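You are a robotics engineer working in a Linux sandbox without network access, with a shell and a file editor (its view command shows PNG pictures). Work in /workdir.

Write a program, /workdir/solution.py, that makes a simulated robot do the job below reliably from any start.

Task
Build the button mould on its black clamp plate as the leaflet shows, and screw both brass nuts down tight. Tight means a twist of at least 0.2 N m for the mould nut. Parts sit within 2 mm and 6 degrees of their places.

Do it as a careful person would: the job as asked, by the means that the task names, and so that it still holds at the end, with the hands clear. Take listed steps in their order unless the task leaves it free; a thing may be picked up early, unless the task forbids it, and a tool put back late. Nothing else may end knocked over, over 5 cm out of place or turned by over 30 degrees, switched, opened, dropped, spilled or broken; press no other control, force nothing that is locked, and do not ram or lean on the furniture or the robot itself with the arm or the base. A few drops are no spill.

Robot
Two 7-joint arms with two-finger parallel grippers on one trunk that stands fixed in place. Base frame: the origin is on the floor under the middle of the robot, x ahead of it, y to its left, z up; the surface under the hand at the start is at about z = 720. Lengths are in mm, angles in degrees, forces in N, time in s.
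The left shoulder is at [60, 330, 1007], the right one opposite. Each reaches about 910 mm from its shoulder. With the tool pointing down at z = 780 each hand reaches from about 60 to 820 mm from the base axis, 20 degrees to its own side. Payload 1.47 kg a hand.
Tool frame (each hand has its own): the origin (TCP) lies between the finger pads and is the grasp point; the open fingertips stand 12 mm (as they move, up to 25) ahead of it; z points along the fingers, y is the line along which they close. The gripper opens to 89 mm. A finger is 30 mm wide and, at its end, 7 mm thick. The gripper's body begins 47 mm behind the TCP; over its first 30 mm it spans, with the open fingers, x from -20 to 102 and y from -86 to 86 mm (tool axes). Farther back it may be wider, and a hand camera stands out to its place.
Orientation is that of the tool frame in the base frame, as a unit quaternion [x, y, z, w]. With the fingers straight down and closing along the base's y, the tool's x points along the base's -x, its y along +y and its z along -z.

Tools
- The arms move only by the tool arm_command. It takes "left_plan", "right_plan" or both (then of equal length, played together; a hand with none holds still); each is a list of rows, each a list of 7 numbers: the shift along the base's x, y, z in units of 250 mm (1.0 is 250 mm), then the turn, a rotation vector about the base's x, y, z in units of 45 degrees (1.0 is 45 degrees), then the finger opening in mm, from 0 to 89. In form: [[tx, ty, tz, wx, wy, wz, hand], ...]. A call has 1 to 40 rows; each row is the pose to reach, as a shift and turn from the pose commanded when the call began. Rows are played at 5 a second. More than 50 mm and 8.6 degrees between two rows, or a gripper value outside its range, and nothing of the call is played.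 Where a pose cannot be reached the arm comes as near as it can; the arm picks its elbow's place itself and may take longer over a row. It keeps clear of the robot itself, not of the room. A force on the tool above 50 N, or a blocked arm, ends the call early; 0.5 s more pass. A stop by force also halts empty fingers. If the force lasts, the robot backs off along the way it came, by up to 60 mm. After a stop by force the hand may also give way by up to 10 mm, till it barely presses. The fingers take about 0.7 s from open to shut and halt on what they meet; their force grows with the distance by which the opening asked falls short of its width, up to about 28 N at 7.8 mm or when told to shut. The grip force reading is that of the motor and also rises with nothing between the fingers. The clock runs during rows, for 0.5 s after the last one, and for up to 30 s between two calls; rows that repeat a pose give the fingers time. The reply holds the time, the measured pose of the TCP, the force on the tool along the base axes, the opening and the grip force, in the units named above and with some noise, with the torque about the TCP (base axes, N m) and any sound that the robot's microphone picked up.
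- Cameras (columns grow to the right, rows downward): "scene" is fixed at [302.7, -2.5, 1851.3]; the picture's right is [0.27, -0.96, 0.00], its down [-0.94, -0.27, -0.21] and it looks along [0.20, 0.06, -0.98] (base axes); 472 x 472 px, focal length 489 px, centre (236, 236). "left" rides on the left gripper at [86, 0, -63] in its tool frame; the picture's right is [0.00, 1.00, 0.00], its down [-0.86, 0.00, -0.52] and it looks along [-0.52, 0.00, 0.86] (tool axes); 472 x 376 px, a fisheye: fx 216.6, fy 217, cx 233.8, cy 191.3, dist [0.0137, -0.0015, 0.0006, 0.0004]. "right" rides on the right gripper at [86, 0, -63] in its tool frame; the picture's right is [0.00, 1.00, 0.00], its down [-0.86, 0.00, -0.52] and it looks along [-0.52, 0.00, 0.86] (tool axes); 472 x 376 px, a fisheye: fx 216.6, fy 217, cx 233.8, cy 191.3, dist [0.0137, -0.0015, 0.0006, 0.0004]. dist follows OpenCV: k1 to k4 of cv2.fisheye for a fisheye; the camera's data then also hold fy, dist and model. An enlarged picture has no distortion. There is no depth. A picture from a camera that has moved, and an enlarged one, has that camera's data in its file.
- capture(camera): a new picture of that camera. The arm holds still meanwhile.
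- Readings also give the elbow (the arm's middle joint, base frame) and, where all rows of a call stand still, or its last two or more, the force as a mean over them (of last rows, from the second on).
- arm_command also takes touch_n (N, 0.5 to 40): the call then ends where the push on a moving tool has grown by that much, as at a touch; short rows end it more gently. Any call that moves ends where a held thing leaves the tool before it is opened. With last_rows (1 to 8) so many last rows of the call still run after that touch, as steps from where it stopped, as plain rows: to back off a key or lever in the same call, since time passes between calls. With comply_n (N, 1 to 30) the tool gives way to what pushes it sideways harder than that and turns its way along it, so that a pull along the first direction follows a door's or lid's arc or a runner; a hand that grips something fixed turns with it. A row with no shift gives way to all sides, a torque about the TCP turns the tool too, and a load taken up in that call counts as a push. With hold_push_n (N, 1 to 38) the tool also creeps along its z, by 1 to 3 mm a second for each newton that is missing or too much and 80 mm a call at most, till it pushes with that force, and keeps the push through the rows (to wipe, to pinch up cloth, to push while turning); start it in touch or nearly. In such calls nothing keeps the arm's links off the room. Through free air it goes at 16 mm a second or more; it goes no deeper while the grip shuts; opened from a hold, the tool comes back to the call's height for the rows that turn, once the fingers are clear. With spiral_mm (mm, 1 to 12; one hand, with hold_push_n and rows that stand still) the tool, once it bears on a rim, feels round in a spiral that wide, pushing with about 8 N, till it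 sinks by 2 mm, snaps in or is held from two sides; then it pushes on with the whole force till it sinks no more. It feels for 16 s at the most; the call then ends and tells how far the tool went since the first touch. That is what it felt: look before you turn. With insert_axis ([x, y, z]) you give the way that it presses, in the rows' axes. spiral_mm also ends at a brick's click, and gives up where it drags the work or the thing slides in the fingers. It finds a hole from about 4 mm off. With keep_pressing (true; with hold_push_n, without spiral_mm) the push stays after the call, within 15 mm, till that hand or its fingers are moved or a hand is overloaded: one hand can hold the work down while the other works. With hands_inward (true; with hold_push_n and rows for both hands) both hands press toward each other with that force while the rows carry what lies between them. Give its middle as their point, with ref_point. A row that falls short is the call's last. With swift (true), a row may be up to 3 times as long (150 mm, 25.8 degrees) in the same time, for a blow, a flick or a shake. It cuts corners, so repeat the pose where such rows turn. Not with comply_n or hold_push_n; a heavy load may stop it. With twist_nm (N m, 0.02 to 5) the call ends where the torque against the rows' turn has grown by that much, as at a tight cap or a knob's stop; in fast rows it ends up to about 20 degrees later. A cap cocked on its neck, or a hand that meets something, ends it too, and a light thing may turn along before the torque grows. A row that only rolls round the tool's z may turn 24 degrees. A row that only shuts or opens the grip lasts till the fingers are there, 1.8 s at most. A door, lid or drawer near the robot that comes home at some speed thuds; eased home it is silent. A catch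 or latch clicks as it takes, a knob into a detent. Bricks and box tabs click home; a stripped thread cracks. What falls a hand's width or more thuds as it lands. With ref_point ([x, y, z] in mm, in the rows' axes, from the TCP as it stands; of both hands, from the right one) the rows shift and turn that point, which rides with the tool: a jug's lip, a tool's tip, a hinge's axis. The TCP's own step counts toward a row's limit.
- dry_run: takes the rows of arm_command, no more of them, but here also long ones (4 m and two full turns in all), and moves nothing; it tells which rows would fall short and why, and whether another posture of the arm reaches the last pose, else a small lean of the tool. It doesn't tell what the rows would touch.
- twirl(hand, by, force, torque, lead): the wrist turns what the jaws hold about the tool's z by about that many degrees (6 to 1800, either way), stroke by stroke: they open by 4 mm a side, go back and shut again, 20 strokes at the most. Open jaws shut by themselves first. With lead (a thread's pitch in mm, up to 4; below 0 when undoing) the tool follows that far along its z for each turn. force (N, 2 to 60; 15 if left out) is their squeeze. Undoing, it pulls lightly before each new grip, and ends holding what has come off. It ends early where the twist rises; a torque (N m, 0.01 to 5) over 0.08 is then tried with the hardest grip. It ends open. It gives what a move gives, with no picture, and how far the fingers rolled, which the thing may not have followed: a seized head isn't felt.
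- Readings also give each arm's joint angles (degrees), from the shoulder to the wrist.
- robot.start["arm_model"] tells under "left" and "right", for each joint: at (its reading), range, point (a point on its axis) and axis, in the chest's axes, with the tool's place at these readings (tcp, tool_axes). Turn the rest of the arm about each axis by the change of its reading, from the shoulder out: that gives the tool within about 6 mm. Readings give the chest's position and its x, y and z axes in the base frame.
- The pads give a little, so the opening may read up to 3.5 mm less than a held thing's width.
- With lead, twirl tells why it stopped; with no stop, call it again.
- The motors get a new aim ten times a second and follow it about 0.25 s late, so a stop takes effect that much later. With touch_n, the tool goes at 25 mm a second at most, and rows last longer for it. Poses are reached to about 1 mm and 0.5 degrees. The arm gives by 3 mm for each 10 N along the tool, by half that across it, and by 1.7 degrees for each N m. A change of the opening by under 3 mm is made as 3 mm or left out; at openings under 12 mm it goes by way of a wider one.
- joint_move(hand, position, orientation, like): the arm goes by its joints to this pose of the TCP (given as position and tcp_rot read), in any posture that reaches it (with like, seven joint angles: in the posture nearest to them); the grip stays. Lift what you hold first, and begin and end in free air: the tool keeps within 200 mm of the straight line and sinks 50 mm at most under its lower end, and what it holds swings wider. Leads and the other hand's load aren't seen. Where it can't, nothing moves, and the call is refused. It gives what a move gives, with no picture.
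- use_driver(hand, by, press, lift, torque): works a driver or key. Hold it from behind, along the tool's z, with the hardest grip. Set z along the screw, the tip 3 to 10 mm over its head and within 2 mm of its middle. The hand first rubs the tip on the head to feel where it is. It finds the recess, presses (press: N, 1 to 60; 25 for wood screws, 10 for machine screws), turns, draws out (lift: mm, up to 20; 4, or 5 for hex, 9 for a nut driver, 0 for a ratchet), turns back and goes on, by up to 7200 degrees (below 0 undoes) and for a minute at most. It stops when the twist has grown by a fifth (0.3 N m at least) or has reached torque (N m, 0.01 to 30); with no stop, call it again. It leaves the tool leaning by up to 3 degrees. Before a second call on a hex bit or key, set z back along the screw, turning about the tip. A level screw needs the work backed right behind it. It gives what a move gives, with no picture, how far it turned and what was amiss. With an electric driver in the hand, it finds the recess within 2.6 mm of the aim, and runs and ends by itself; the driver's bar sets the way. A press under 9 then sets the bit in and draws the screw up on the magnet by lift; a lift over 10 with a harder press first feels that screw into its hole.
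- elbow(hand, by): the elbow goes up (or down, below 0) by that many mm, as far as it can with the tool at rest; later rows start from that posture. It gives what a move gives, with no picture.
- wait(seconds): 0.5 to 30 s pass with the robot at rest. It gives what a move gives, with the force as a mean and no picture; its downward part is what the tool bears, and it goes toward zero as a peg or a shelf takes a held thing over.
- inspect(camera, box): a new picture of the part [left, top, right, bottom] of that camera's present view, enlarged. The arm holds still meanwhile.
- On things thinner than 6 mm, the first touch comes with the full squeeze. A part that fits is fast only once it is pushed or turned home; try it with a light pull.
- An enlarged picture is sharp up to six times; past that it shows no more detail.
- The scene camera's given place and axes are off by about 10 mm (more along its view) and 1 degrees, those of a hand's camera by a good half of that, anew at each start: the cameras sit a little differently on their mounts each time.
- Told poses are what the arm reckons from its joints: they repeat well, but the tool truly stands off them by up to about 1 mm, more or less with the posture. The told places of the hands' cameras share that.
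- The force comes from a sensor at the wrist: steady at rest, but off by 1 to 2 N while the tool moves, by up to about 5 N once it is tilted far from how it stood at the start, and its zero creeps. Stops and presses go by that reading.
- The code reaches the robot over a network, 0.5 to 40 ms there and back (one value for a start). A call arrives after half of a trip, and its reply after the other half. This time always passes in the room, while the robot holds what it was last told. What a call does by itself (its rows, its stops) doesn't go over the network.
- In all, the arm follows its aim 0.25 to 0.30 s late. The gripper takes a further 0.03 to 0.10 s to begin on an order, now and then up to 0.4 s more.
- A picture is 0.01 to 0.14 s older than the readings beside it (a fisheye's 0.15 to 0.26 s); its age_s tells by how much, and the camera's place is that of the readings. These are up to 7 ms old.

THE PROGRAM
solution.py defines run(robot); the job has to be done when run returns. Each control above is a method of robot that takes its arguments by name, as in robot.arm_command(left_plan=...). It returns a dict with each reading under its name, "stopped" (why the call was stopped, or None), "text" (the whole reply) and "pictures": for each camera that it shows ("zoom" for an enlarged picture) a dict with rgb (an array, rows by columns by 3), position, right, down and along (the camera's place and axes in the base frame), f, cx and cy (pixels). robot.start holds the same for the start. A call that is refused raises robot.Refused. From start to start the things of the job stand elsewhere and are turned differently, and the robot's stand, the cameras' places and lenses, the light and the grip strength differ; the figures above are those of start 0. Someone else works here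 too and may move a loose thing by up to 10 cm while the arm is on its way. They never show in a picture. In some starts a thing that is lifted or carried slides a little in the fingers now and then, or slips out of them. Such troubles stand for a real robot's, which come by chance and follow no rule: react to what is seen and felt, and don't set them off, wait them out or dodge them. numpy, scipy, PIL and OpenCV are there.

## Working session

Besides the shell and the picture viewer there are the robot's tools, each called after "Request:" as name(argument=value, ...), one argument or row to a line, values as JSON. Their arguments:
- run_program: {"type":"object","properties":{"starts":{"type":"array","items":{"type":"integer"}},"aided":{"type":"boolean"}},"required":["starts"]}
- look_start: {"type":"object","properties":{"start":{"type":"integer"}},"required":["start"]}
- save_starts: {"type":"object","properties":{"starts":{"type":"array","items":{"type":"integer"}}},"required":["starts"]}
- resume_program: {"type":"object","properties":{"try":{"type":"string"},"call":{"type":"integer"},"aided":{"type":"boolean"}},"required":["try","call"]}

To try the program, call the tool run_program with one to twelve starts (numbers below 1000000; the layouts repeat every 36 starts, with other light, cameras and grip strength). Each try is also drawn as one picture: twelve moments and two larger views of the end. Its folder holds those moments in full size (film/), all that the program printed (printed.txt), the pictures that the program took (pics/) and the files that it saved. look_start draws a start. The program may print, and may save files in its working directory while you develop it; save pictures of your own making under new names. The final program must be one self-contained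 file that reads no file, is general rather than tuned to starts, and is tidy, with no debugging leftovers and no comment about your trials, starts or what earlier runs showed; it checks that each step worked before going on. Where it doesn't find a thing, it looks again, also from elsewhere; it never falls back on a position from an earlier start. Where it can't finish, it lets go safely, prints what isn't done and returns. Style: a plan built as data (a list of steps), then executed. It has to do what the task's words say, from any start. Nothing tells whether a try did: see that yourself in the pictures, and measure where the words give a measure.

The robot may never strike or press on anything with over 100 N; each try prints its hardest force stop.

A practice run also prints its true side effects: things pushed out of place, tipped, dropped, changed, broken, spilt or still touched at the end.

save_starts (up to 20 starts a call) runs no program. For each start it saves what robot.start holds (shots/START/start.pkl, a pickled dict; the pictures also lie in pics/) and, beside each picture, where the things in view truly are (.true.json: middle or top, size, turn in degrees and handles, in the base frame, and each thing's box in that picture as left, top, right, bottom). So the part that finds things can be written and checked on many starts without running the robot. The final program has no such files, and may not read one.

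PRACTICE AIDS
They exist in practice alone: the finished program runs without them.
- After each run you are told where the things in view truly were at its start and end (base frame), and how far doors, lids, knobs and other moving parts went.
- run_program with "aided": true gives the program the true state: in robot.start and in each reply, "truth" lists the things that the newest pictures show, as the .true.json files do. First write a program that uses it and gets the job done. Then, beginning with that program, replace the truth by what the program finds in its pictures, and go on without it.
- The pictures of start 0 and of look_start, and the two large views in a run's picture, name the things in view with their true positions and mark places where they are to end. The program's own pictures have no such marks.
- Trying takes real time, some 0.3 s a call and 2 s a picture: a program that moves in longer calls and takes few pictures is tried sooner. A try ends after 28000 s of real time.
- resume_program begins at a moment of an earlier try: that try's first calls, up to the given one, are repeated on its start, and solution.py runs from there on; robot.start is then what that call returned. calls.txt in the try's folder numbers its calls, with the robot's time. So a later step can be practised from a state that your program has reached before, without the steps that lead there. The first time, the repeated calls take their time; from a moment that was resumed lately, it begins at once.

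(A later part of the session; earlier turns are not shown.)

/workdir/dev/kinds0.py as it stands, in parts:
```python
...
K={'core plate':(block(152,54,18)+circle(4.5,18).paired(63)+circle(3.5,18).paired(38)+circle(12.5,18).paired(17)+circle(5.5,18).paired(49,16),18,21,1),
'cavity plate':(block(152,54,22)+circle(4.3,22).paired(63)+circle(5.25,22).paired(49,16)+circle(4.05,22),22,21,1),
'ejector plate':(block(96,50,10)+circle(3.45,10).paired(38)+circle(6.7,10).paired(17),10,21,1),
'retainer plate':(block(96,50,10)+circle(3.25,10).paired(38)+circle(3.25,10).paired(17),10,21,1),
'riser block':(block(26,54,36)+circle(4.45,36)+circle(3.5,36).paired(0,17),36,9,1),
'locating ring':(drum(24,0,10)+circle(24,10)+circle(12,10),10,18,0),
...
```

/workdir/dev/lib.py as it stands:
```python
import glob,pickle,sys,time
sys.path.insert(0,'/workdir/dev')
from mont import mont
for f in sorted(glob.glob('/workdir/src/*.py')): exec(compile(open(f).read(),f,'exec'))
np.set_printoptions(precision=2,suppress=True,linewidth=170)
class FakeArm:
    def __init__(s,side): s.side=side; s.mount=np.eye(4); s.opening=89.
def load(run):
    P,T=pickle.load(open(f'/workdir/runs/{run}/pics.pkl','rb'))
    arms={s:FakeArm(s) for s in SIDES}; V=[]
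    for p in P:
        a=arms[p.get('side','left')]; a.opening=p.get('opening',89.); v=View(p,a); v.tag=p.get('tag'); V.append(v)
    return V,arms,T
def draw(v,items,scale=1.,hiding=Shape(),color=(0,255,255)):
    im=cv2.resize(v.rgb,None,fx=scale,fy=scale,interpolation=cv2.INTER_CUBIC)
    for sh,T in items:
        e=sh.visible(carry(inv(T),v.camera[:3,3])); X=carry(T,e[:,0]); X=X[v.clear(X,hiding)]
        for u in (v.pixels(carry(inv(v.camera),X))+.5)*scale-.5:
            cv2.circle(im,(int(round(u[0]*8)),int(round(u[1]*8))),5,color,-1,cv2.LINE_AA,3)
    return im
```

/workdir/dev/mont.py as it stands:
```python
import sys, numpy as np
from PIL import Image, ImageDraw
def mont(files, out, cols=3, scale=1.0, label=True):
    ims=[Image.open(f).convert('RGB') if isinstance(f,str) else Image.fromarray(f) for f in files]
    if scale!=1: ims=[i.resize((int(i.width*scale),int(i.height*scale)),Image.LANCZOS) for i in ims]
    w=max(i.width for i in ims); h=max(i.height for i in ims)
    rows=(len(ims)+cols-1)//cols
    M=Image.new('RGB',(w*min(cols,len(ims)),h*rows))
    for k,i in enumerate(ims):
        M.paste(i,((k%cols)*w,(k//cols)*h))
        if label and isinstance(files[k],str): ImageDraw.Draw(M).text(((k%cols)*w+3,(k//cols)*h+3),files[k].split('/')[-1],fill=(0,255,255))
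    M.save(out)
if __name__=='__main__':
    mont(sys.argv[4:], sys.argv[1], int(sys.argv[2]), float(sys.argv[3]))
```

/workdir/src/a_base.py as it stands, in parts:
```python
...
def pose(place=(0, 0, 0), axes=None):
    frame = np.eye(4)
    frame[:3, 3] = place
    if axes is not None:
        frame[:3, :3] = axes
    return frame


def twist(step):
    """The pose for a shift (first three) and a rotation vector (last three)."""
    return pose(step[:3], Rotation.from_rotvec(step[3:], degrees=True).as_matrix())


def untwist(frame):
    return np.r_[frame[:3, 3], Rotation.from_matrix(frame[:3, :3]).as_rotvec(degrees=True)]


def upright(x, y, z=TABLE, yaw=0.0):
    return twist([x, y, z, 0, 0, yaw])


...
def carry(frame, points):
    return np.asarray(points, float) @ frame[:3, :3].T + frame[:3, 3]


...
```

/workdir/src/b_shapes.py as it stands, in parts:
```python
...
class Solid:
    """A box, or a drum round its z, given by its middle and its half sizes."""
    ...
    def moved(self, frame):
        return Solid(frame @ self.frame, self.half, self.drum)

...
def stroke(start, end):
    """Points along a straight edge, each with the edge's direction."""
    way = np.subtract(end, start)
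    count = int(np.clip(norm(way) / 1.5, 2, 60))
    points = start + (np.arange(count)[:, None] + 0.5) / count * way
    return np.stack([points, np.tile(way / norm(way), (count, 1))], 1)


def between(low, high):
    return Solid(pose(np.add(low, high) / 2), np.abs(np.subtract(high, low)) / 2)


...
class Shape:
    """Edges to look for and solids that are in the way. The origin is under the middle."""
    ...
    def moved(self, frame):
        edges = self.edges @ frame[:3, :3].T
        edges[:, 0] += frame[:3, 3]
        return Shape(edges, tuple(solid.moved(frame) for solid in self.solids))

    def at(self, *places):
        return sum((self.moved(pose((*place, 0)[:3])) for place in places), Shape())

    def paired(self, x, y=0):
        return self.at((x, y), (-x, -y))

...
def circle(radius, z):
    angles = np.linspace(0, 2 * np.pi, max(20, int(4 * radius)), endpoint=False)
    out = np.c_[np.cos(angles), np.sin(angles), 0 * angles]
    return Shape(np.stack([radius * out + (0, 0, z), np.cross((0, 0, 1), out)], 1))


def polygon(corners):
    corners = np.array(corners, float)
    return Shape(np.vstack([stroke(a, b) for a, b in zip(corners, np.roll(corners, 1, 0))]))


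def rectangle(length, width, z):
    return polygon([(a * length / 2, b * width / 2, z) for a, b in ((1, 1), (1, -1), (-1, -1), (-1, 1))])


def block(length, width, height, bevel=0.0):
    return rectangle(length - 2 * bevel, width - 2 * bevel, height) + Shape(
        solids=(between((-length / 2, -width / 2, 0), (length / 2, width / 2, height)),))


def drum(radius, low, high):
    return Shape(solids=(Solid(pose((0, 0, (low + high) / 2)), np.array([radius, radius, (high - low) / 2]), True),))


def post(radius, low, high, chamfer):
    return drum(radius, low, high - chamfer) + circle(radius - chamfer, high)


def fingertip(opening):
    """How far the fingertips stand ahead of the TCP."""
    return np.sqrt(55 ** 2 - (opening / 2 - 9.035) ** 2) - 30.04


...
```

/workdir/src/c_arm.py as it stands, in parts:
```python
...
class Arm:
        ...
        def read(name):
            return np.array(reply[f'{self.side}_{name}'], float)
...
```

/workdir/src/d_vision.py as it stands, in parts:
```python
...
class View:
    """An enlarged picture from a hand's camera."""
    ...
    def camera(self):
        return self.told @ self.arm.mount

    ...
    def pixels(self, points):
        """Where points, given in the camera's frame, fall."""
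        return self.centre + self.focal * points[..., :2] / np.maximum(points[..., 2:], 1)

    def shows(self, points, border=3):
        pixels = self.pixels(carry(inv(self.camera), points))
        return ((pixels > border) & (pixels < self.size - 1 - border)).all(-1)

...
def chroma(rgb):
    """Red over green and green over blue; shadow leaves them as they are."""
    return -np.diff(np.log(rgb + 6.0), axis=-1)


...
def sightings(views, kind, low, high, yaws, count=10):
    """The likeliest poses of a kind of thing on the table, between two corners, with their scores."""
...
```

```bash
cd /workdir && cat > dev/m11.py <<'E'
exec(open('/workdir/dev/lib.py').read()); exec(open('/workdir/dev/kinds0.py').read())
P=pickle.load(open('/workdir/runs/006_start0/pics.pkl','rb')); MO=pickle.load(open('/workdir/dev/mounts.pkl','rb'))['007_start0']
arms={s:FakeArm(s) for s in SIDES}
for s,a in arms.items(): a.mount=MO[s]
V=[View(p,arms['left' if i<30 else 'right']) for i,p in enumerate(P)]
ims=[]
for name,xy,vs in (('mould nut',(502,52),[8,9]),('core insert',(371,-15),[10,11]),('guide pillar',(450,86),[6,7]),('sprue bush',(672,-4),[28,16]),('return spring',(485,-148),[30,31]),('locating ring',(632,-182),[32,33])):
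    for i in vs:
        v=V[i]; sh=K[name][0]
        F,q=fit([v],sh,upright(*xy),[2,2,0,0,0,0],2); print(name,i,F[:3,3],q,v.focal,norm(v.camera[:3,3]-F[:3,3]))
        c=v.pixels(carry(inv(v.camera),F[:3,3]+[0,0,K[name][1]/2])); sc=v.focal/norm(v.camera[:3,3]-F[:3,3]); s=(14 if 'ring' != name[-4:] or 'spring' in name else 8)/sc
        if name in('guide pillar','sprue bush'): s*=.75
        im=np.pad(draw(v,[(sh,F)],s),((230,230),(230,230),(0,0))); c=(c*s).astype(int); ims.append(im[c[1]:c[1]+460,c[0]:c[0]+460])
mont(ims,'/tmp/m.png',4)
E
python3 dev/m11.py
```

```text
mould nut 8 [501.88  53.09 720.  ] 1.0 899.1 140.43672877698054
mould nut 9 [502.92  51.65 720.  ] 0.891566265060241 1344.2 166.65077664601455
core insert 10 [371.54 -13.32 720.  ] 0.959349593495935 1019.3 142.0354935072072
core insert 11 [371.37 -14.97 720.  ] 0.9818181818181818 1514.5 171.6757241950007
guide pillar 6 [450.19  87.16 720.  ] 1.0 801.2 141.85177801427128
guide pillar 7 [450.89  85.52 720.  ] 0.9848484848484849 1230.6 172.81520272507564
sprue bush 28 [672.05  -3.19 720.  ] 0.813953488372093 1242.1 220.0088783031534
sprue bush 16 [672.    -3.36 720.  ] 0.7934782608695652 662.1 250.00527966248333
return spring 30 [ 484.56 -148.13  720.  ] 1.0 1304.8 143.46833037450037
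return spring 31 [ 484.99 -147.73  720.  ] 1.0 1760.8 172.62781889846917
locating ring 32 [ 630.54 -182.41  720.  ] 0.9583333333333334 716.0 142.67875604899552
locating ring 33 [ 631.46 -182.28  720.  ] 0.8910256410256411 1078.3 172.67948662292622
```

View /tmp/m.png

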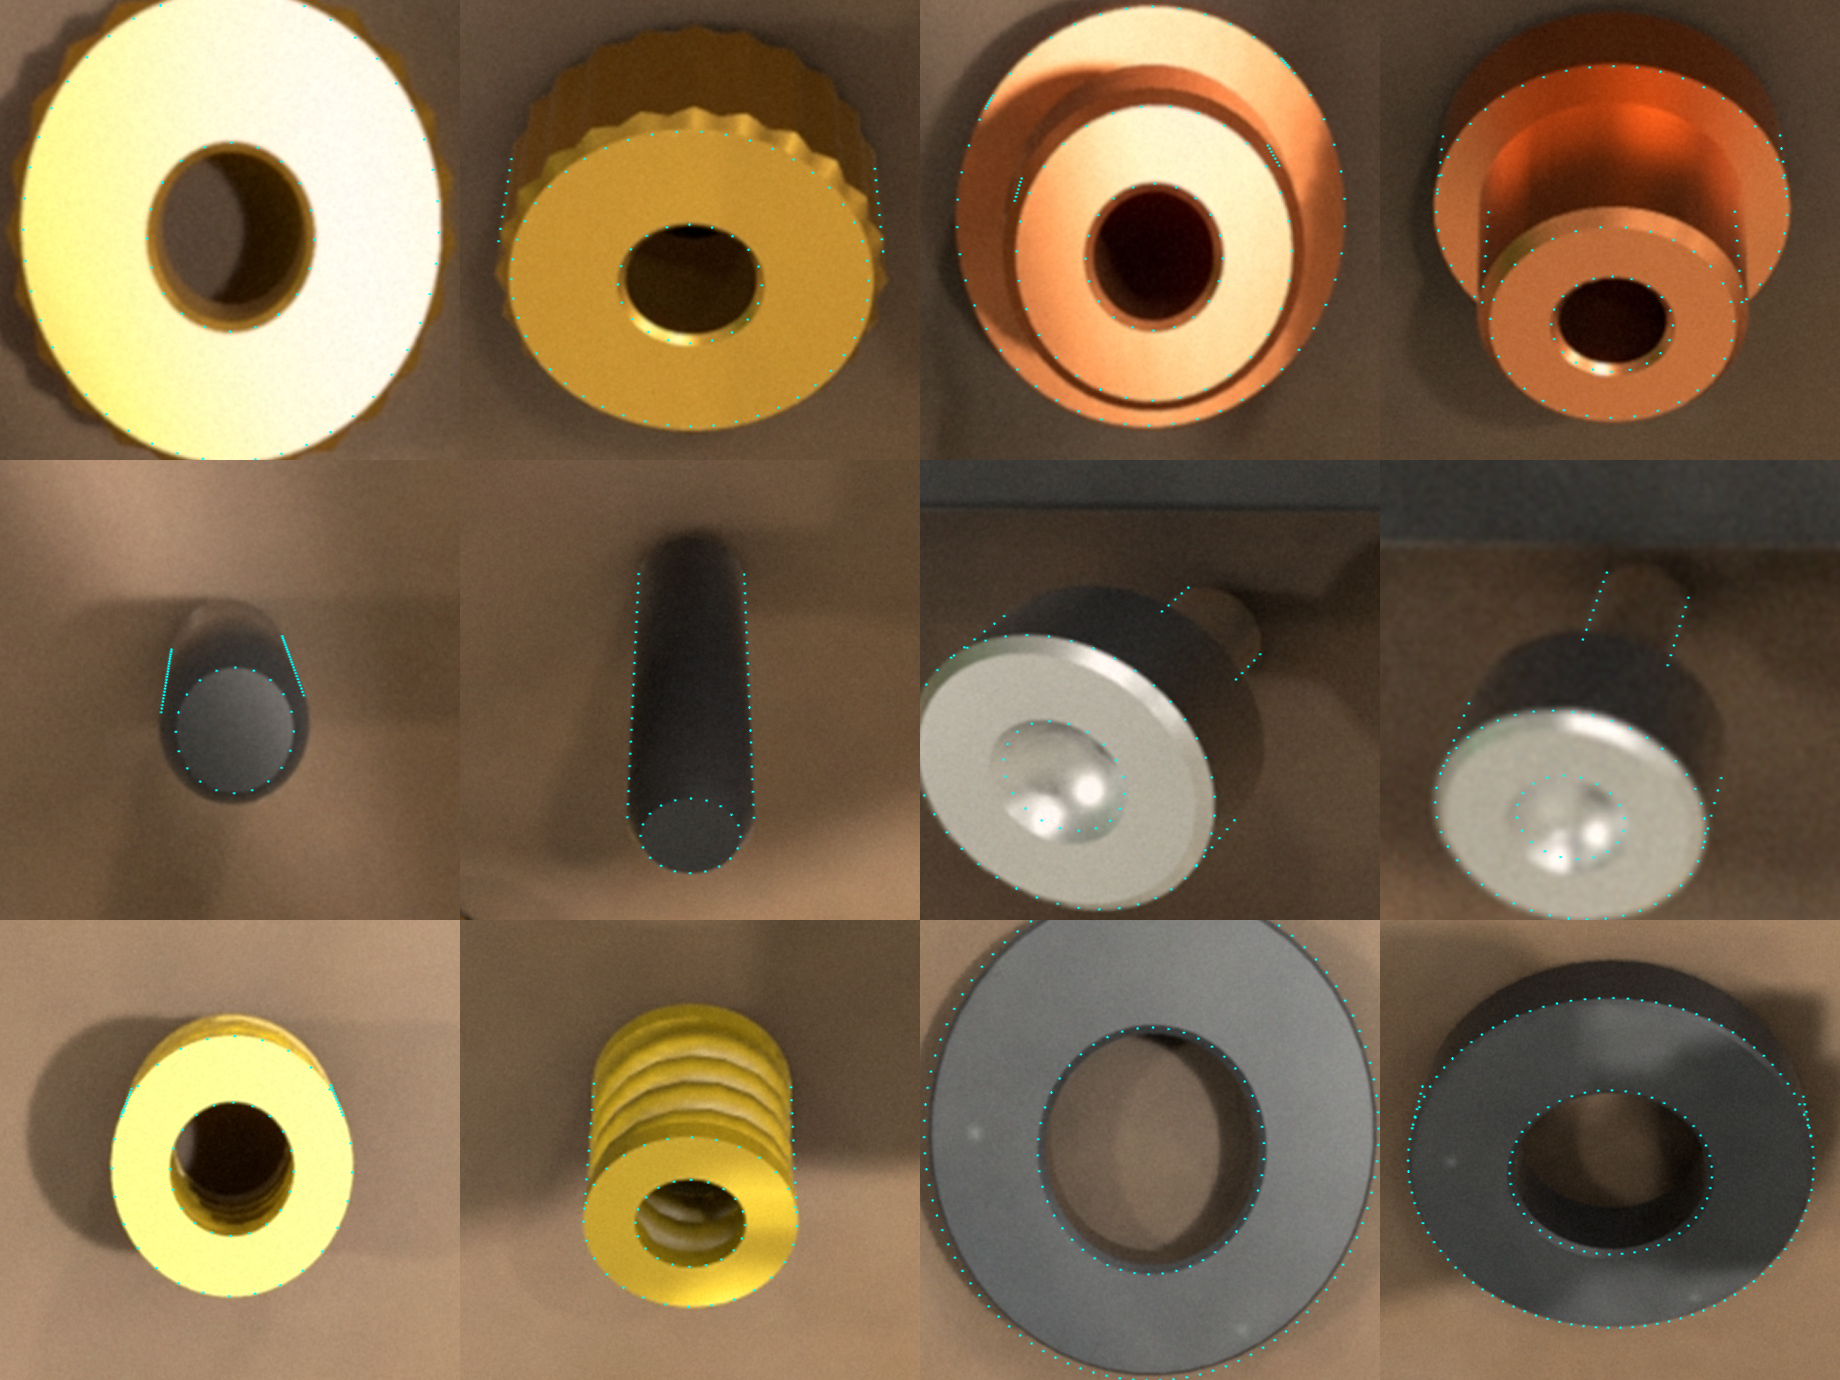

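```bash
cd /workdir && python3 - <<'E'
s=open('src/b_shapes.py').read()
old=s[s.index("def block("):s.index("def fingertip")]
new='''def block(length, width, height, bevel=0.0):
    solid = between((-length / 2, -width / 2, 0), (length / 2, width / 2, height))
    return rectangle(length - 2 * bevel, width - 2 * bevel, height) + Shape(solids=(solid,))


def plate(length, width, height):
    return block(length, width, height) + rectangle(length, width, 0)


def drum(radius, low, high, chamfer=0.0):
    solid = Solid(pose((0, 0, (low + high) / 2)), np.array([radius, radius, (high - low) / 2]), True)
    return Shape(solids=(solid,)) + circle(radius - chamfer, high)


'''
s=s.replace(old,new)
open('src/b_shapes.py','w').write(s)
E
cat > src/b_things.py <<'E'


# ------------------------------------------------------------------------------------ things

@dataclass(eq=False)
class Kind:
    name: str
    shape: Shape
    face: Shape             # a line on its top face
    colour: tuple           # of that face, against the table
    symmetry: float = 0     # the turn that leaves it as it was; 0 for a round thing
    width: float = 0        # between the fingers, along its y
    tips: float = 0         # height of the fingertips over its foot


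GREY, BRASS, WOOD = (-.18, -.19), (-.04, .31), (-.09, -.03)
BOLT = polygon([(5.55 * np.sin(a), 5.55 * np.cos(a), 17.7) for a in np.arange(6) * np.pi / 3])
CLAMP = Kind('clamp plate', block(200, 96, 14, .5) + BOLT.paired(90, 37) + BOLT.paired(90, -37)
             + drum(4, 14, 104, 1).paired(63) + drum(3, 14, 60, 1.1).paired(38)
             + drum(3, 14, 23, 1.1).paired(63, 17) + drum(3, 14, 23, 1.1).paired(63, -17),
             rectangle(186, 84, 14), (-.15, -.16), 180)
RACK = Kind('pin rack', block(190, 40, 14) + circle(6.4, 14).at((72, 0), (24, 0)) + circle(5.25, 14).at((-24, 0), (-72, 0)),
            rectangle(180, 30, 14), WOOD, 360)
STAND = Kind('wooden block', block(40, 40, 29) + circle(4.5, 29), rectangle(30, 30, 29), WOOD, 90)

EJECTOR = Kind('ejector plate', plate(96, 50, 10) + circle(3.45, 10).paired(38) + circle(6.7, 10).paired(17),
               rectangle(88, 42, 10), (.62, -.07), 180, 50, 2.5)
RETAINER = Kind('retainer plate', plate(96, 50, 10) + circle(3.3, 10).paired(38) + circle(3.3, 10).paired(17),
                rectangle(88, 42, 10), (-.63, .17), 180, 50, 2.5)
RISER = Kind('riser block', plate(26, 54, 36) + circle(4.45, 36) + circle(3.5, 36).paired(0, 17),
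             rectangle(18, 46, 36), (-.55, -.56), 180, 54, 24)
CORE = Kind('core plate', plate(152, 54, 18) + circle(4.5, 18).paired(63) + circle(3.5, 18).paired(38)
            + circle(12.5, 18).paired(17) + circle(5.4, 18).paired(49, 16), rectangle(144, 46, 18), GREY, 180, 54, 5)
CAVITY = Kind('cavity plate', plate(152, 54, 22) + circle(4.4, 22).paired(63) + circle(5.3, 22).paired(49, 16)
              + circle(4.1, 22), rectangle(144, 46, 22), BRASS, 180, 54, 6)
PIN = Kind('ejector pin', drum(6, 0, 4) + drum(3, 4, 59.5, 1), circle(1, 59.5), GREY, 0, 6, 42)
SPRING = Kind('return spring', drum(7, 0, 16) + circle(7, 0) + circle(3.6, 16), circle(5.3, 16), (-.04, .62), 0, 14, 5)
INSERT = Kind('core insert', drum(12, 0, 8) + circle(12, 0) + drum(9, 8, 20, 1) + circle(3.9, 20),
              circle(6, 20), (.28, .26), 0, 18, 10.5)
PILLAR = Kind('guide pillar', drum(5, 0, 36, 1), circle(2, 36), GREY, 0, 10, 22)
SPRUE = Kind('sprue bush', drum(3.9, 0, 24) + drum(11, 24, 34, 1) + circle(11, 24) + circle(4.5, 34),
             circle(7.5, 34), GREY, 0, 22, 26)
RING = Kind('locating ring', drum(24, 0, 10, .7) + circle(24, 0) + circle(12.1, 10), circle(18, 10), GREY, 0, 48, 2.5)
NUT = Kind('mould nut', drum(12.7, 0, 13.5, .7) + circle(4.9, 13.5), circle(8.5, 13.5), (0, .62), 0, 26, 3)
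E
cat > dev/m12.py <<'E'
exec(open('/workdir/dev/lib.py').read())
MO=pickle.load(open('/workdir/dev/mounts.pkl','rb'))
from scipy.optimize import least_squares
ims=[]
for run in ('007_start0','007_start13','008_start4','008_start8'):
    V,arms,T=load(run); sv=[v for v in V if v.tag=='survey']
    for s,a in arms.items():
        a.table_chroma=np.median([chroma(v.rgb[::8,::8]) for v in sv if v.arm is a],axis=(0,1,2)); a.mount=MO[run][s]
    M=MO[run]['M']; R=upright(M[0,3]+125,M[1,3]+10,720,90)
    for kind,G in ((RACK,R),(STAND,R@pose((-140,0,0)))):
        S=sightings(sv,kind,np.array([500,-400]),np.array([940,400]),np.arange(0,kind.symmetry,3.),3)
        vs=[v for v in sv if v.shows(G[:3,3]+[0,0,14],20)]
        F,q=fit(vs,kind.shape,G,[3,3,3,0,0,1],5); print(run,kind.name,untwist(inv(R)@F),q,len(vs),[(round(s,2),untwist(F_)[[0,1,5]]) for s,F_ in S])
        v=vs[0]; items=[(kind.shape,F)]+[(PIN.shape,F@pose((x,0,4))) for x in(72,24) if kind is RACK]
        c=v.pixels(carry(inv(v.camera),F[:3,3]+[0,45*(kind is RACK),20])); s=2
        im=np.pad(draw(v,items,s),((230,230),(230,230),(0,0))); c=(c*s).astype(int); ims.append(im[c[1]:c[1]+460,c[0]:c[0]+460])
mont(ims,'/tmp/m.png',4)
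E
python3 dev/m12.py
```

```text
007_start0 pin rack [-0.36 -0.22  1.75  0.    0.   -0.12] 0.9474431818181818 3 [(0.24, array([737.,  59.,  90.])), (0.17, array([734., -16.,  90.])), (0.16, array([734.,  14.,  90.]))]
007_start0 wooden block [-135.37   -0.15   -1.58    0.      0.      0.14] 0.33064516129032256 2 [(0.43, array([736., -90.,  87.])), (0.23, array([736.,  -8.,   3.])), (0.21, array([736.,  28.,   3.]))]
007_start13 pin rack [ 0.16 -0.29  2.06  0.    0.   -0.07] 0.8903225806451613 3 [(0.26, array([785.,  62., -90.])), (0.17, array([785.,  14.,  90.])), (0.15, array([785.,  29.,  90.]))]
007_start13 wooden block [-135.01    0.14   -3.11    0.      0.     -0.12] 0.3211009174311927 2 [(0.29, array([784., 136.,   0.])), (0.28, array([784., -90.,   3.])), (0.19, array([784.,  90.,  87.]))]
008_start4 pin rack [ 0.35 -0.36  2.95  0.    0.    0.15] 0.8251001335113485 4 [(0.22, array([785., -40.,  90.])), (0.12, array([785., -88.,  90.])), (0.12, array([ 785., -121.,  -90.]))]
008_start4 wooden block [-140.44   -0.92   -4.63    0.      0.     -0.01] 0.3409090909090909 2 [(0.34, array([ 786., -188.,   87.])), (0.25, array([ 784., -114.,    0.])), (0.14, array([784., -98.,   3.]))]
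008_start8 pin rack [ 0.49 -0.03  2.32  0.    0.    0.25] 0.9343365253077975 4 [(0.19, array([734., 110.,  90.])), (0.13, array([734.,  62.,  90.])), (0.12, array([734.,  32., -90.]))]
008_start8 wooden block [-135.37   -0.7     2.45    0.      0.     -0.06] 0.4173387096774194 4 [(0.19, array([736.,  88.,   3.])), (0.18, array([736., -42.,   0.])), (0.17, array([736., 104.,  87.]))]
```

View /tmp/m.png

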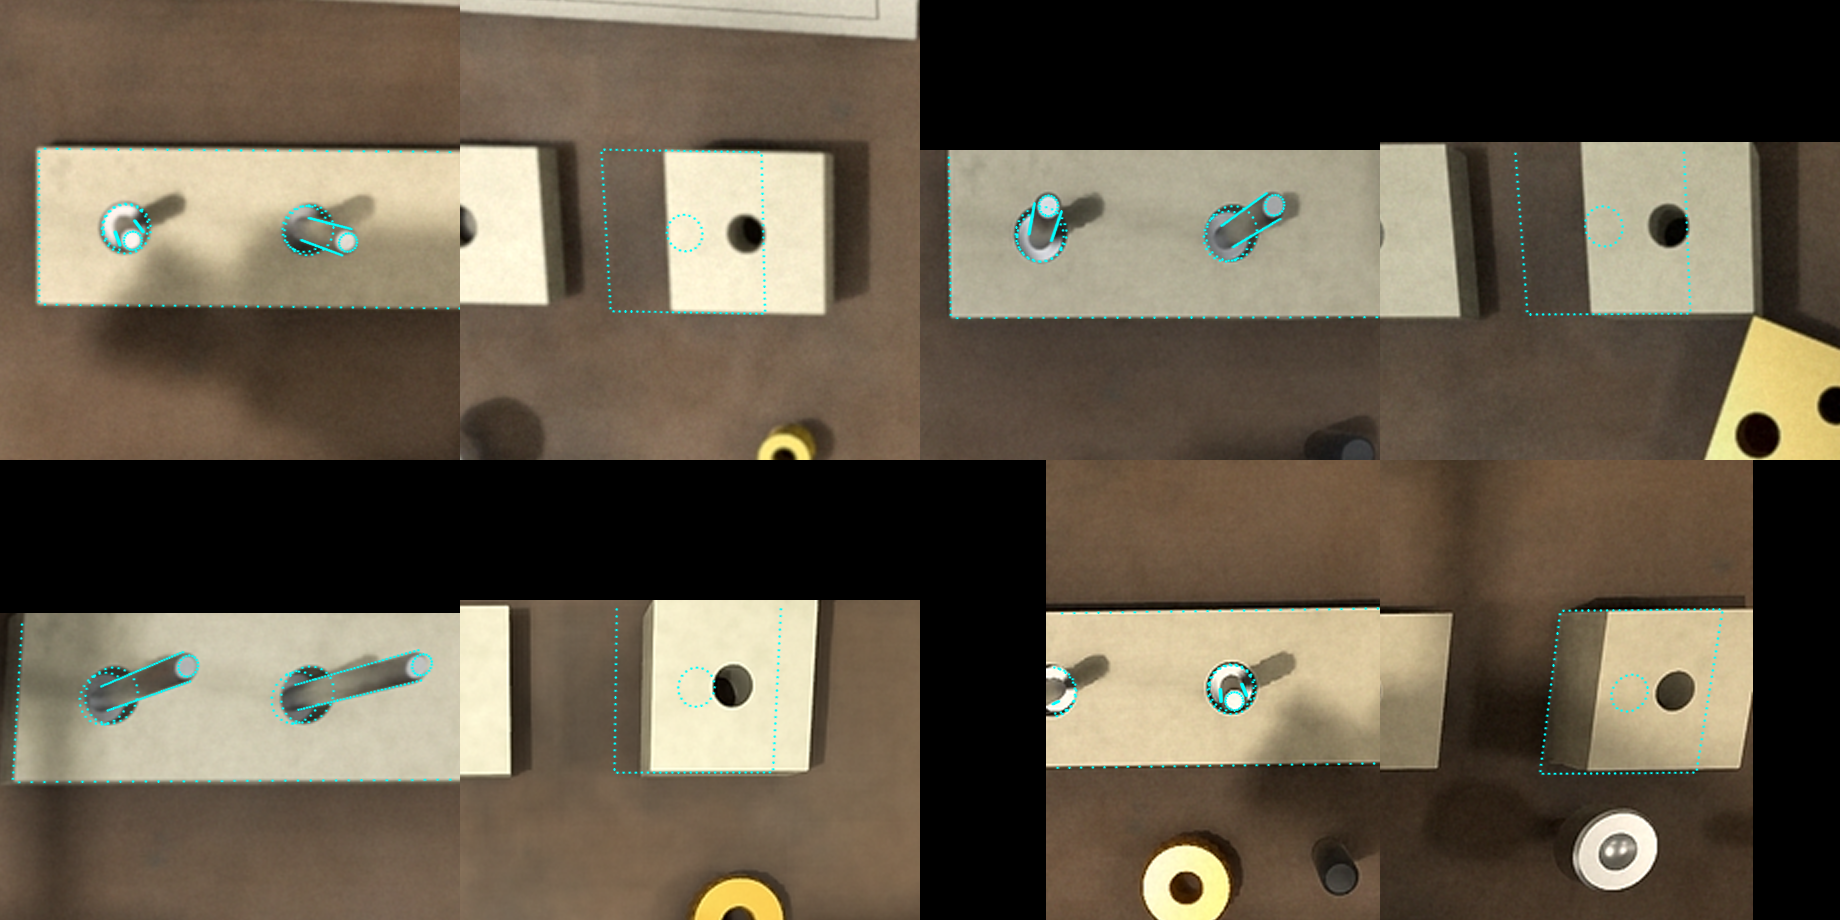

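```bash
cd /workdir && sed -i "s/^RACK = .*/RACK = Kind('pin rack', block(190, 40, 16) + circle(5.8, 16).paired(72) + circle(5.8, 16).paired(24),/; s/            rectangle(180, 30, 14), WOOD, 360)/            rectangle(180, 30, 16), WOOD, 180)/" src/b_things.py && cat > dev/m13.py <<'E'
exec(open('/workdir/dev/lib.py').read())
MO=pickle.load(open('/workdir/dev/mounts.pkl','rb'))
ims=[]
for run in ('007_start0','007_start13','008_start4','008_start8'):
    V,arms,T=load(run); sv=[v for v in V if v.tag=='survey']
    for s,a in arms.items(): a.mount=MO[run][s]
    M=MO[run]['M']; R=upright(M[0,3]+125,M[1,3]+10,720,90); G=R@pose((-150,0,0))
    vs=[v for v in V if v.shows(G[:3,3]+[0,0,14],20)]
    F,q=fit(vs,STAND.shape,G,[3,3,3,0,0,1],5); print(run,untwist(inv(R)@F),q,len(vs))
    if run in('007_start0','008_start4'):
        ims+=[v.rgb for v in sv if v.shows(np.array([[M[0,3]+230,M[1,3]+y,740] for y in range(-200,201,50)])).any()][:6]
mont(ims,'/tmp/m.png',4)
E
python3 dev/m13.py
```

```text
007_start0 [-150.93   -0.12   -2.29    0.      0.      0.04] 1.0 2
007_start13 [-150.62    0.16   -3.37    0.      0.     -0.17] 1.0 2
008_start4 [-149.5    -0.96   -4.96    0.      0.      0.01] 0.9863636363636363 2
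008_start8 [-150.32   -0.71   -4.33    0.      0.     -0.18] 0.9852320675105485 4
```

View /tmp/m.png

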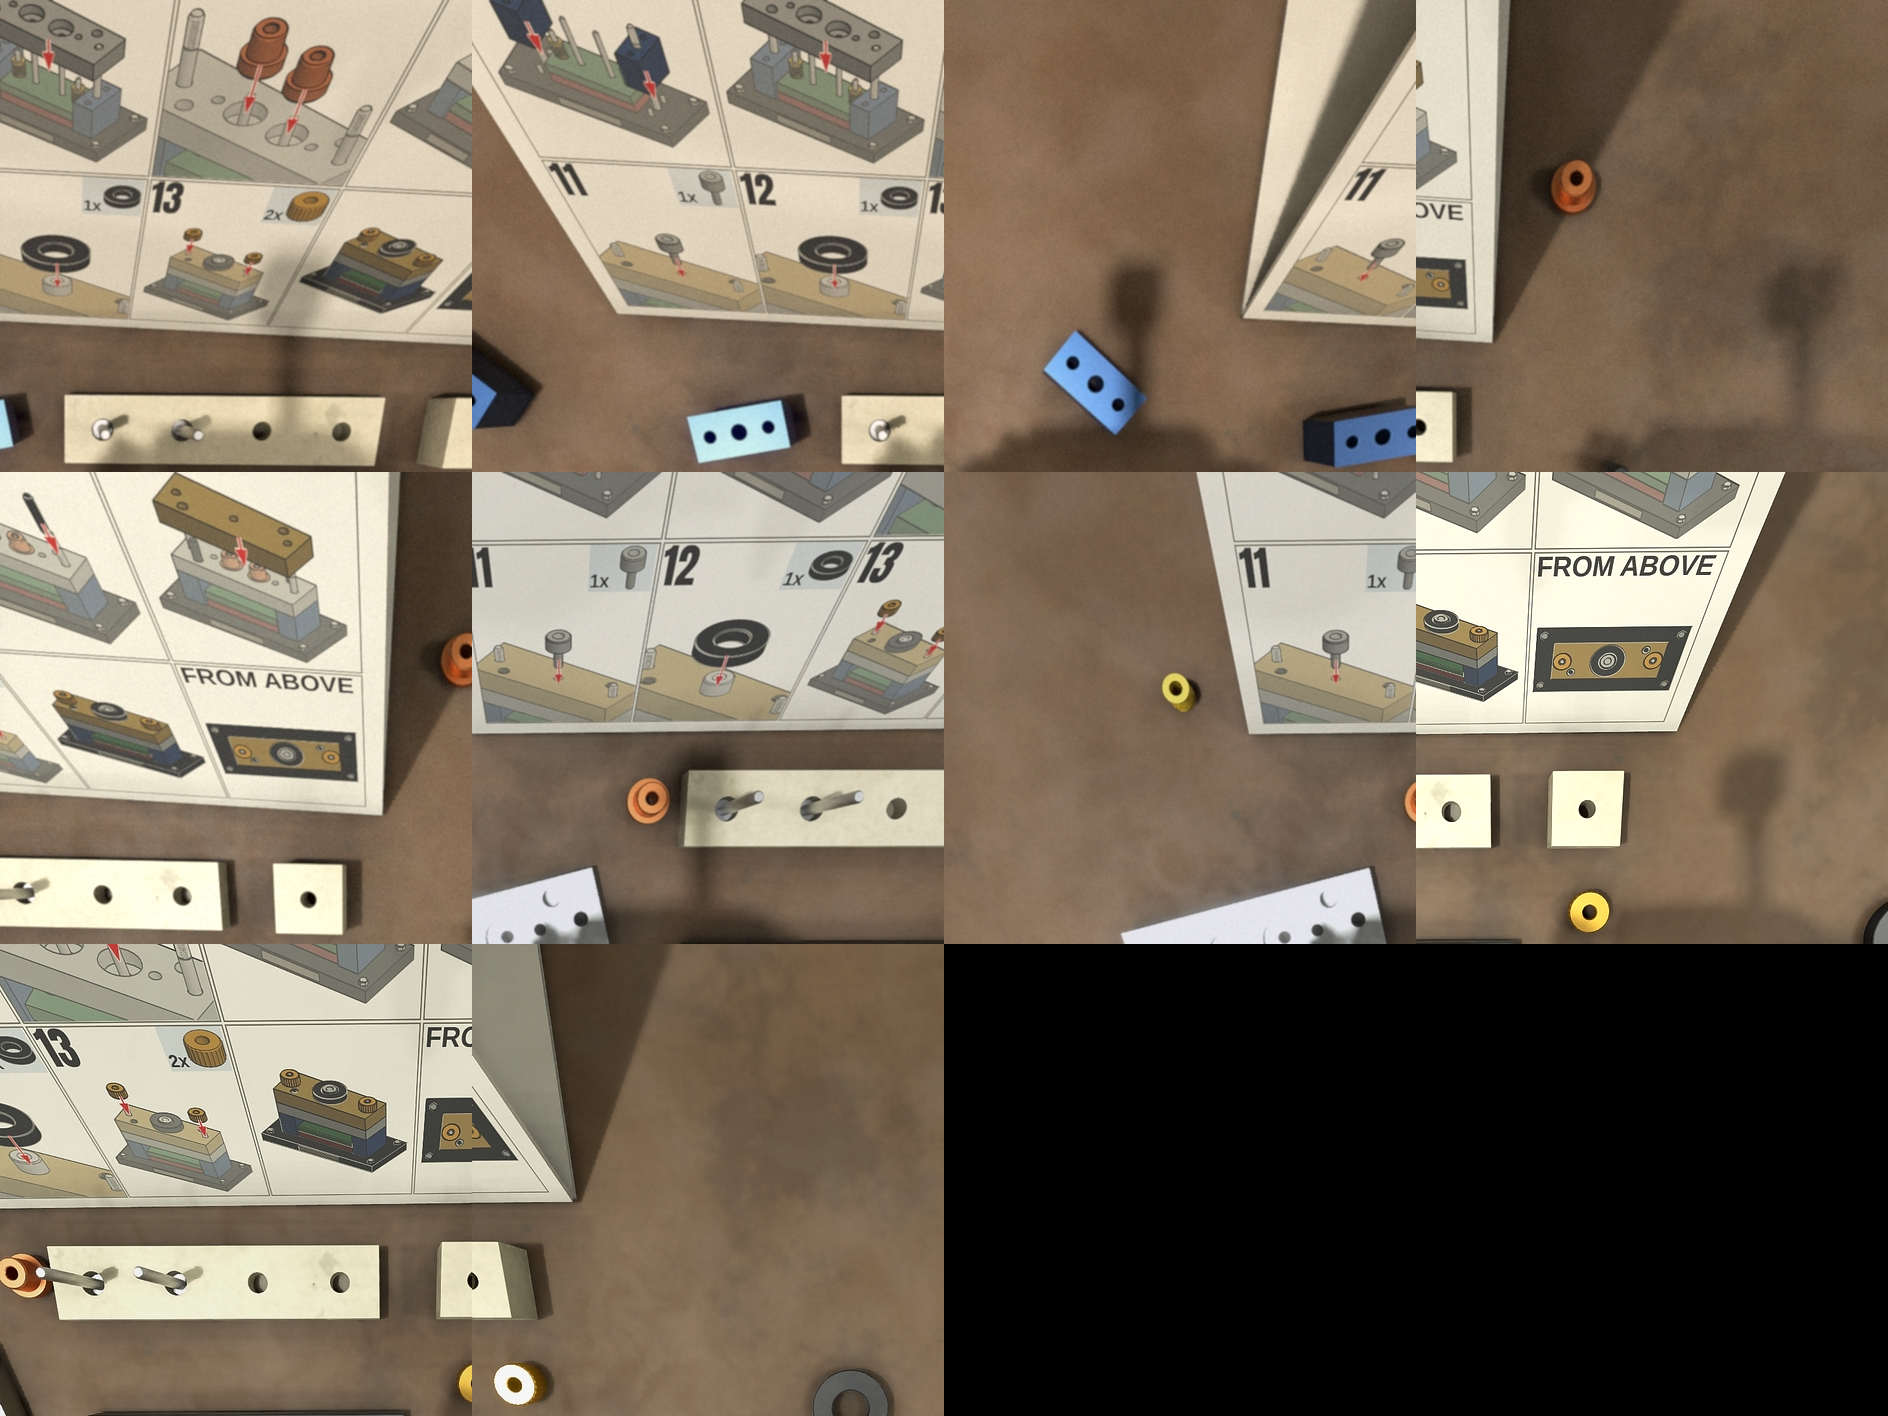

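```bash
cd /workdir && sed -i "s/^STAND = .*/STAND = Kind('wooden block', block(40, 40, 25) + circle(4.5, 25), rectangle(30, 30, 25), WOOD, 90)/" src/b_things.py && cat > dev/m14.py <<'E'
exec(open('/workdir/dev/lib.py').read())
MO=pickle.load(open('/workdir/dev/mounts.pkl','rb'))
def leaf(W,al,L=330):
    T=twist([0,0,1,al,0,0]); return rectangle(W,L,0).moved(T@pose((0,L/2,0)))
ims=[]
for run in MO:
    V,arms,T=load(run); sv=[v for v in V if v.tag=='survey']
    for s,a in arms.items():
        a.table_chroma=np.median([chroma(v.rgb[::8,::8]) for v in sv if v.arm is a],axis=(0,1,2)); a.mount=MO[run][s]
    M=MO[run]['M']
    k=Kind('l',Shape(stroke(np.array((-210.,0,1)),(210,0,1))),Shape(stroke(np.array((-210.,2,1)),(210,2,1))),GREY)
    S=sightings(sv,k,np.array([700,-300]),np.array([960,300]),np.arange(-110,-70,1.),3)
    G=S[0][1]; best=[]
    for W in (410,420,430,440):
      for al in (45,50,55,60,65):
        vs=[v for v in sv if v.shows(carry(G,leaf(W,al).edges[:,0])).sum()>5]
        F,q=fit(vs,leaf(W,al),G,[15,3,0,0,0,1],12); best.append((q,W,al,F))
    best.sort(key=lambda b:-b[0]); print(run,[(round(s,2),untwist(F)[[0,1,5]]) for s,F in S],[(round(b[0],2),b[1],b[2]) for b in best[:3]],untwist(best[0][3])[[0,1,5]]-[*M[:2,3],0])
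    if len(ims)>=2: break
    ims.append(1)
E
time python3 dev/m14.py
```

```text
007_start0 [(0.51, array([793.,  69., -92.])), (0.4, array([796., 114., -93.])), (0.38, array([796., 138., -92.]))] [(0.83, 410, 65), (0.79, 410, 60), (0.79, 420, 65)] [182.97  21.34 -92.41]
007_start13 [(0.53, array([853., 150., -96.])), (0.48, array([850., 123., -96.])), (0.46, array([856., 177., -96.]))] [(0.94, 410, 60), (0.94, 420, 60), (0.89, 430, 60)] [193.15 101.72 -96.04]
008_start1 [(0.43, array([823., 105., -89.])), (0.34, array([826.,  48., -89.])), (0.3, array([910., 126., -89.]))] [(0.72, 420, 65), (0.68, 420, 60), (0.67, 410, 55)] [212.63   0.17 -88.62]
real	0m10.711s
user	0m10.668s
sys	0m0.224s
```

```bash
cd /workdir && cat > dev/m14.py <<'E'
exec(open('/workdir/dev/lib.py').read())
MO=pickle.load(open('/workdir/dev/mounts.pkl','rb'))
def leaf(W,al,L=330,z=1):
    T=twist([0,0,z,al,0,0]); return rectangle(W,L,0).moved(T@pose((0,L/2,0)))
ims=[]
for run in list(MO)[:10]:
    V,arms,T=load(run); sv=[v for v in V if v.tag=='survey']
    for s,a in arms.items():
        a.table_chroma=np.median([chroma(v.rgb[::8,::8]) for v in sv if v.arm is a],axis=(0,1,2)); a.mount=MO[run][s]
    M=MO[run]['M']
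    k=Kind('l',Shape(stroke(np.array((-210.,0,1)),(210,0,1))),Shape(stroke(np.array((-210.,2,1)),(210,2,1))),(-.15,-.12))
    S=sightings(sv,k,np.array([700,-300]),np.array([960,300]),np.arange(-110,-70,1.),3)
    G=S[0][1]; best=[]
    vs=[v for v in sv if v.shows(carry(G,leaf(420,62).edges[:,0])).sum()>5]
    G,q=fit(vs,leaf(420,62),G,[20,3,0,0,0,1],25)
    for W in (414,420,426):
      for al in (60,62,65):
        F,q=fit(vs,leaf(W,al),G,[5,3,0,0,0,1],4); best.append((q,W,al,F))
    best.sort(key=lambda b:-b[0]); print(run,[(round(s,2),untwist(F)[[0,1,5]]) for s,F in S[:2]],[(round(b[0],2),b[1],b[2]) for b in best[:3]],untwist(best[0][3])[[0,1,5]])
    q,W,al,F=best[0]
    for e in(1,-1):
        v=[v for v in vs if v.shows(carry(F,[e*200,0,0]))]
        if v: ims.append(draw(v[0],[(leaf(W,al),F)],.7,color=(255,0,255)))
mont(ims[:18],'/tmp/m.png',6)
E
time python3 dev/m14.py
```

```text
007_start0 [(0.69, array([793.,  78., -92.])), (0.53, array([796., 114., -93.]))] [(0.82, 420, 62), (0.81, 414, 65), (0.81, 414, 62)] [793.35  77.34 -92.4 ]
007_start13 [(0.77, array([853., 150., -96.])), (0.69, array([850., 123., -96.]))] [(0.94, 420, 60), (0.92, 420, 62), (0.91, 426, 60)] [852.69 146.72 -96.04]
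008_start1 [(0.6, array([823., 105., -89.])), (0.47, array([826.,  48., -89.]))] [(0.75, 420, 62), (0.72, 420, 65), (0.68, 420, 60)] [824.47 100.54 -88.6 ]
008_start2 [(0.64, array([829., -15., -90.])), (0.53, array([919.,  -9., -91.]))] [(0.94, 414, 60), (0.84, 414, 62), (0.8, 426, 60)] [830.43  -6.37 -90.24]
008_start3 [(0.65, array([799., -60., -84.])), (0.62, array([802., -90., -84.]))] [(0.7, 420, 62), (0.68, 420, 65), (0.67, 414, 65)] [800.2  -68.74 -84.27]
008_start4 [(0.71, array([829., -33., -90.])), (0.5, array([919., -33., -90.]))] [(0.83, 420, 62), (0.76, 420, 60), (0.74, 426, 60)] [829.14 -33.94 -89.38]
008_start5 [(0.71, array([787.,  27., -94.])), (0.62, array([790.,  66., -94.]))] [(0.89, 426, 60), (0.88, 414, 62), (0.85, 414, 60)] [787.47  32.12 -93.93]
008_start6 [(0.72, array([ 904., -168.,  -87.])), (0.62, array([ 901., -126.,  -87.]))] [(0.65, 420, 65), (0.65, 420, 62), (0.62, 414, 62)] [ 904.25 -159.62  -87.29]
008_start7 [(0.64, array([811.,  39., -89.])), (0.44, array([892.,  63., -88.]))] [(0.93, 414, 60), (0.9, 420, 62), (0.83, 414, 62)] [810.72  38.04 -88.54]
008_start8 [(0.61, array([820., 111., -87.])), (0.55, array([823.,  72., -87.]))] [(0.83, 420, 60), (0.8, 414, 62), (0.76, 414, 65)] [820.42 106.08 -86.57]
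real	0m18.708s
user	0m18.502s
sys	0m0.332s
```

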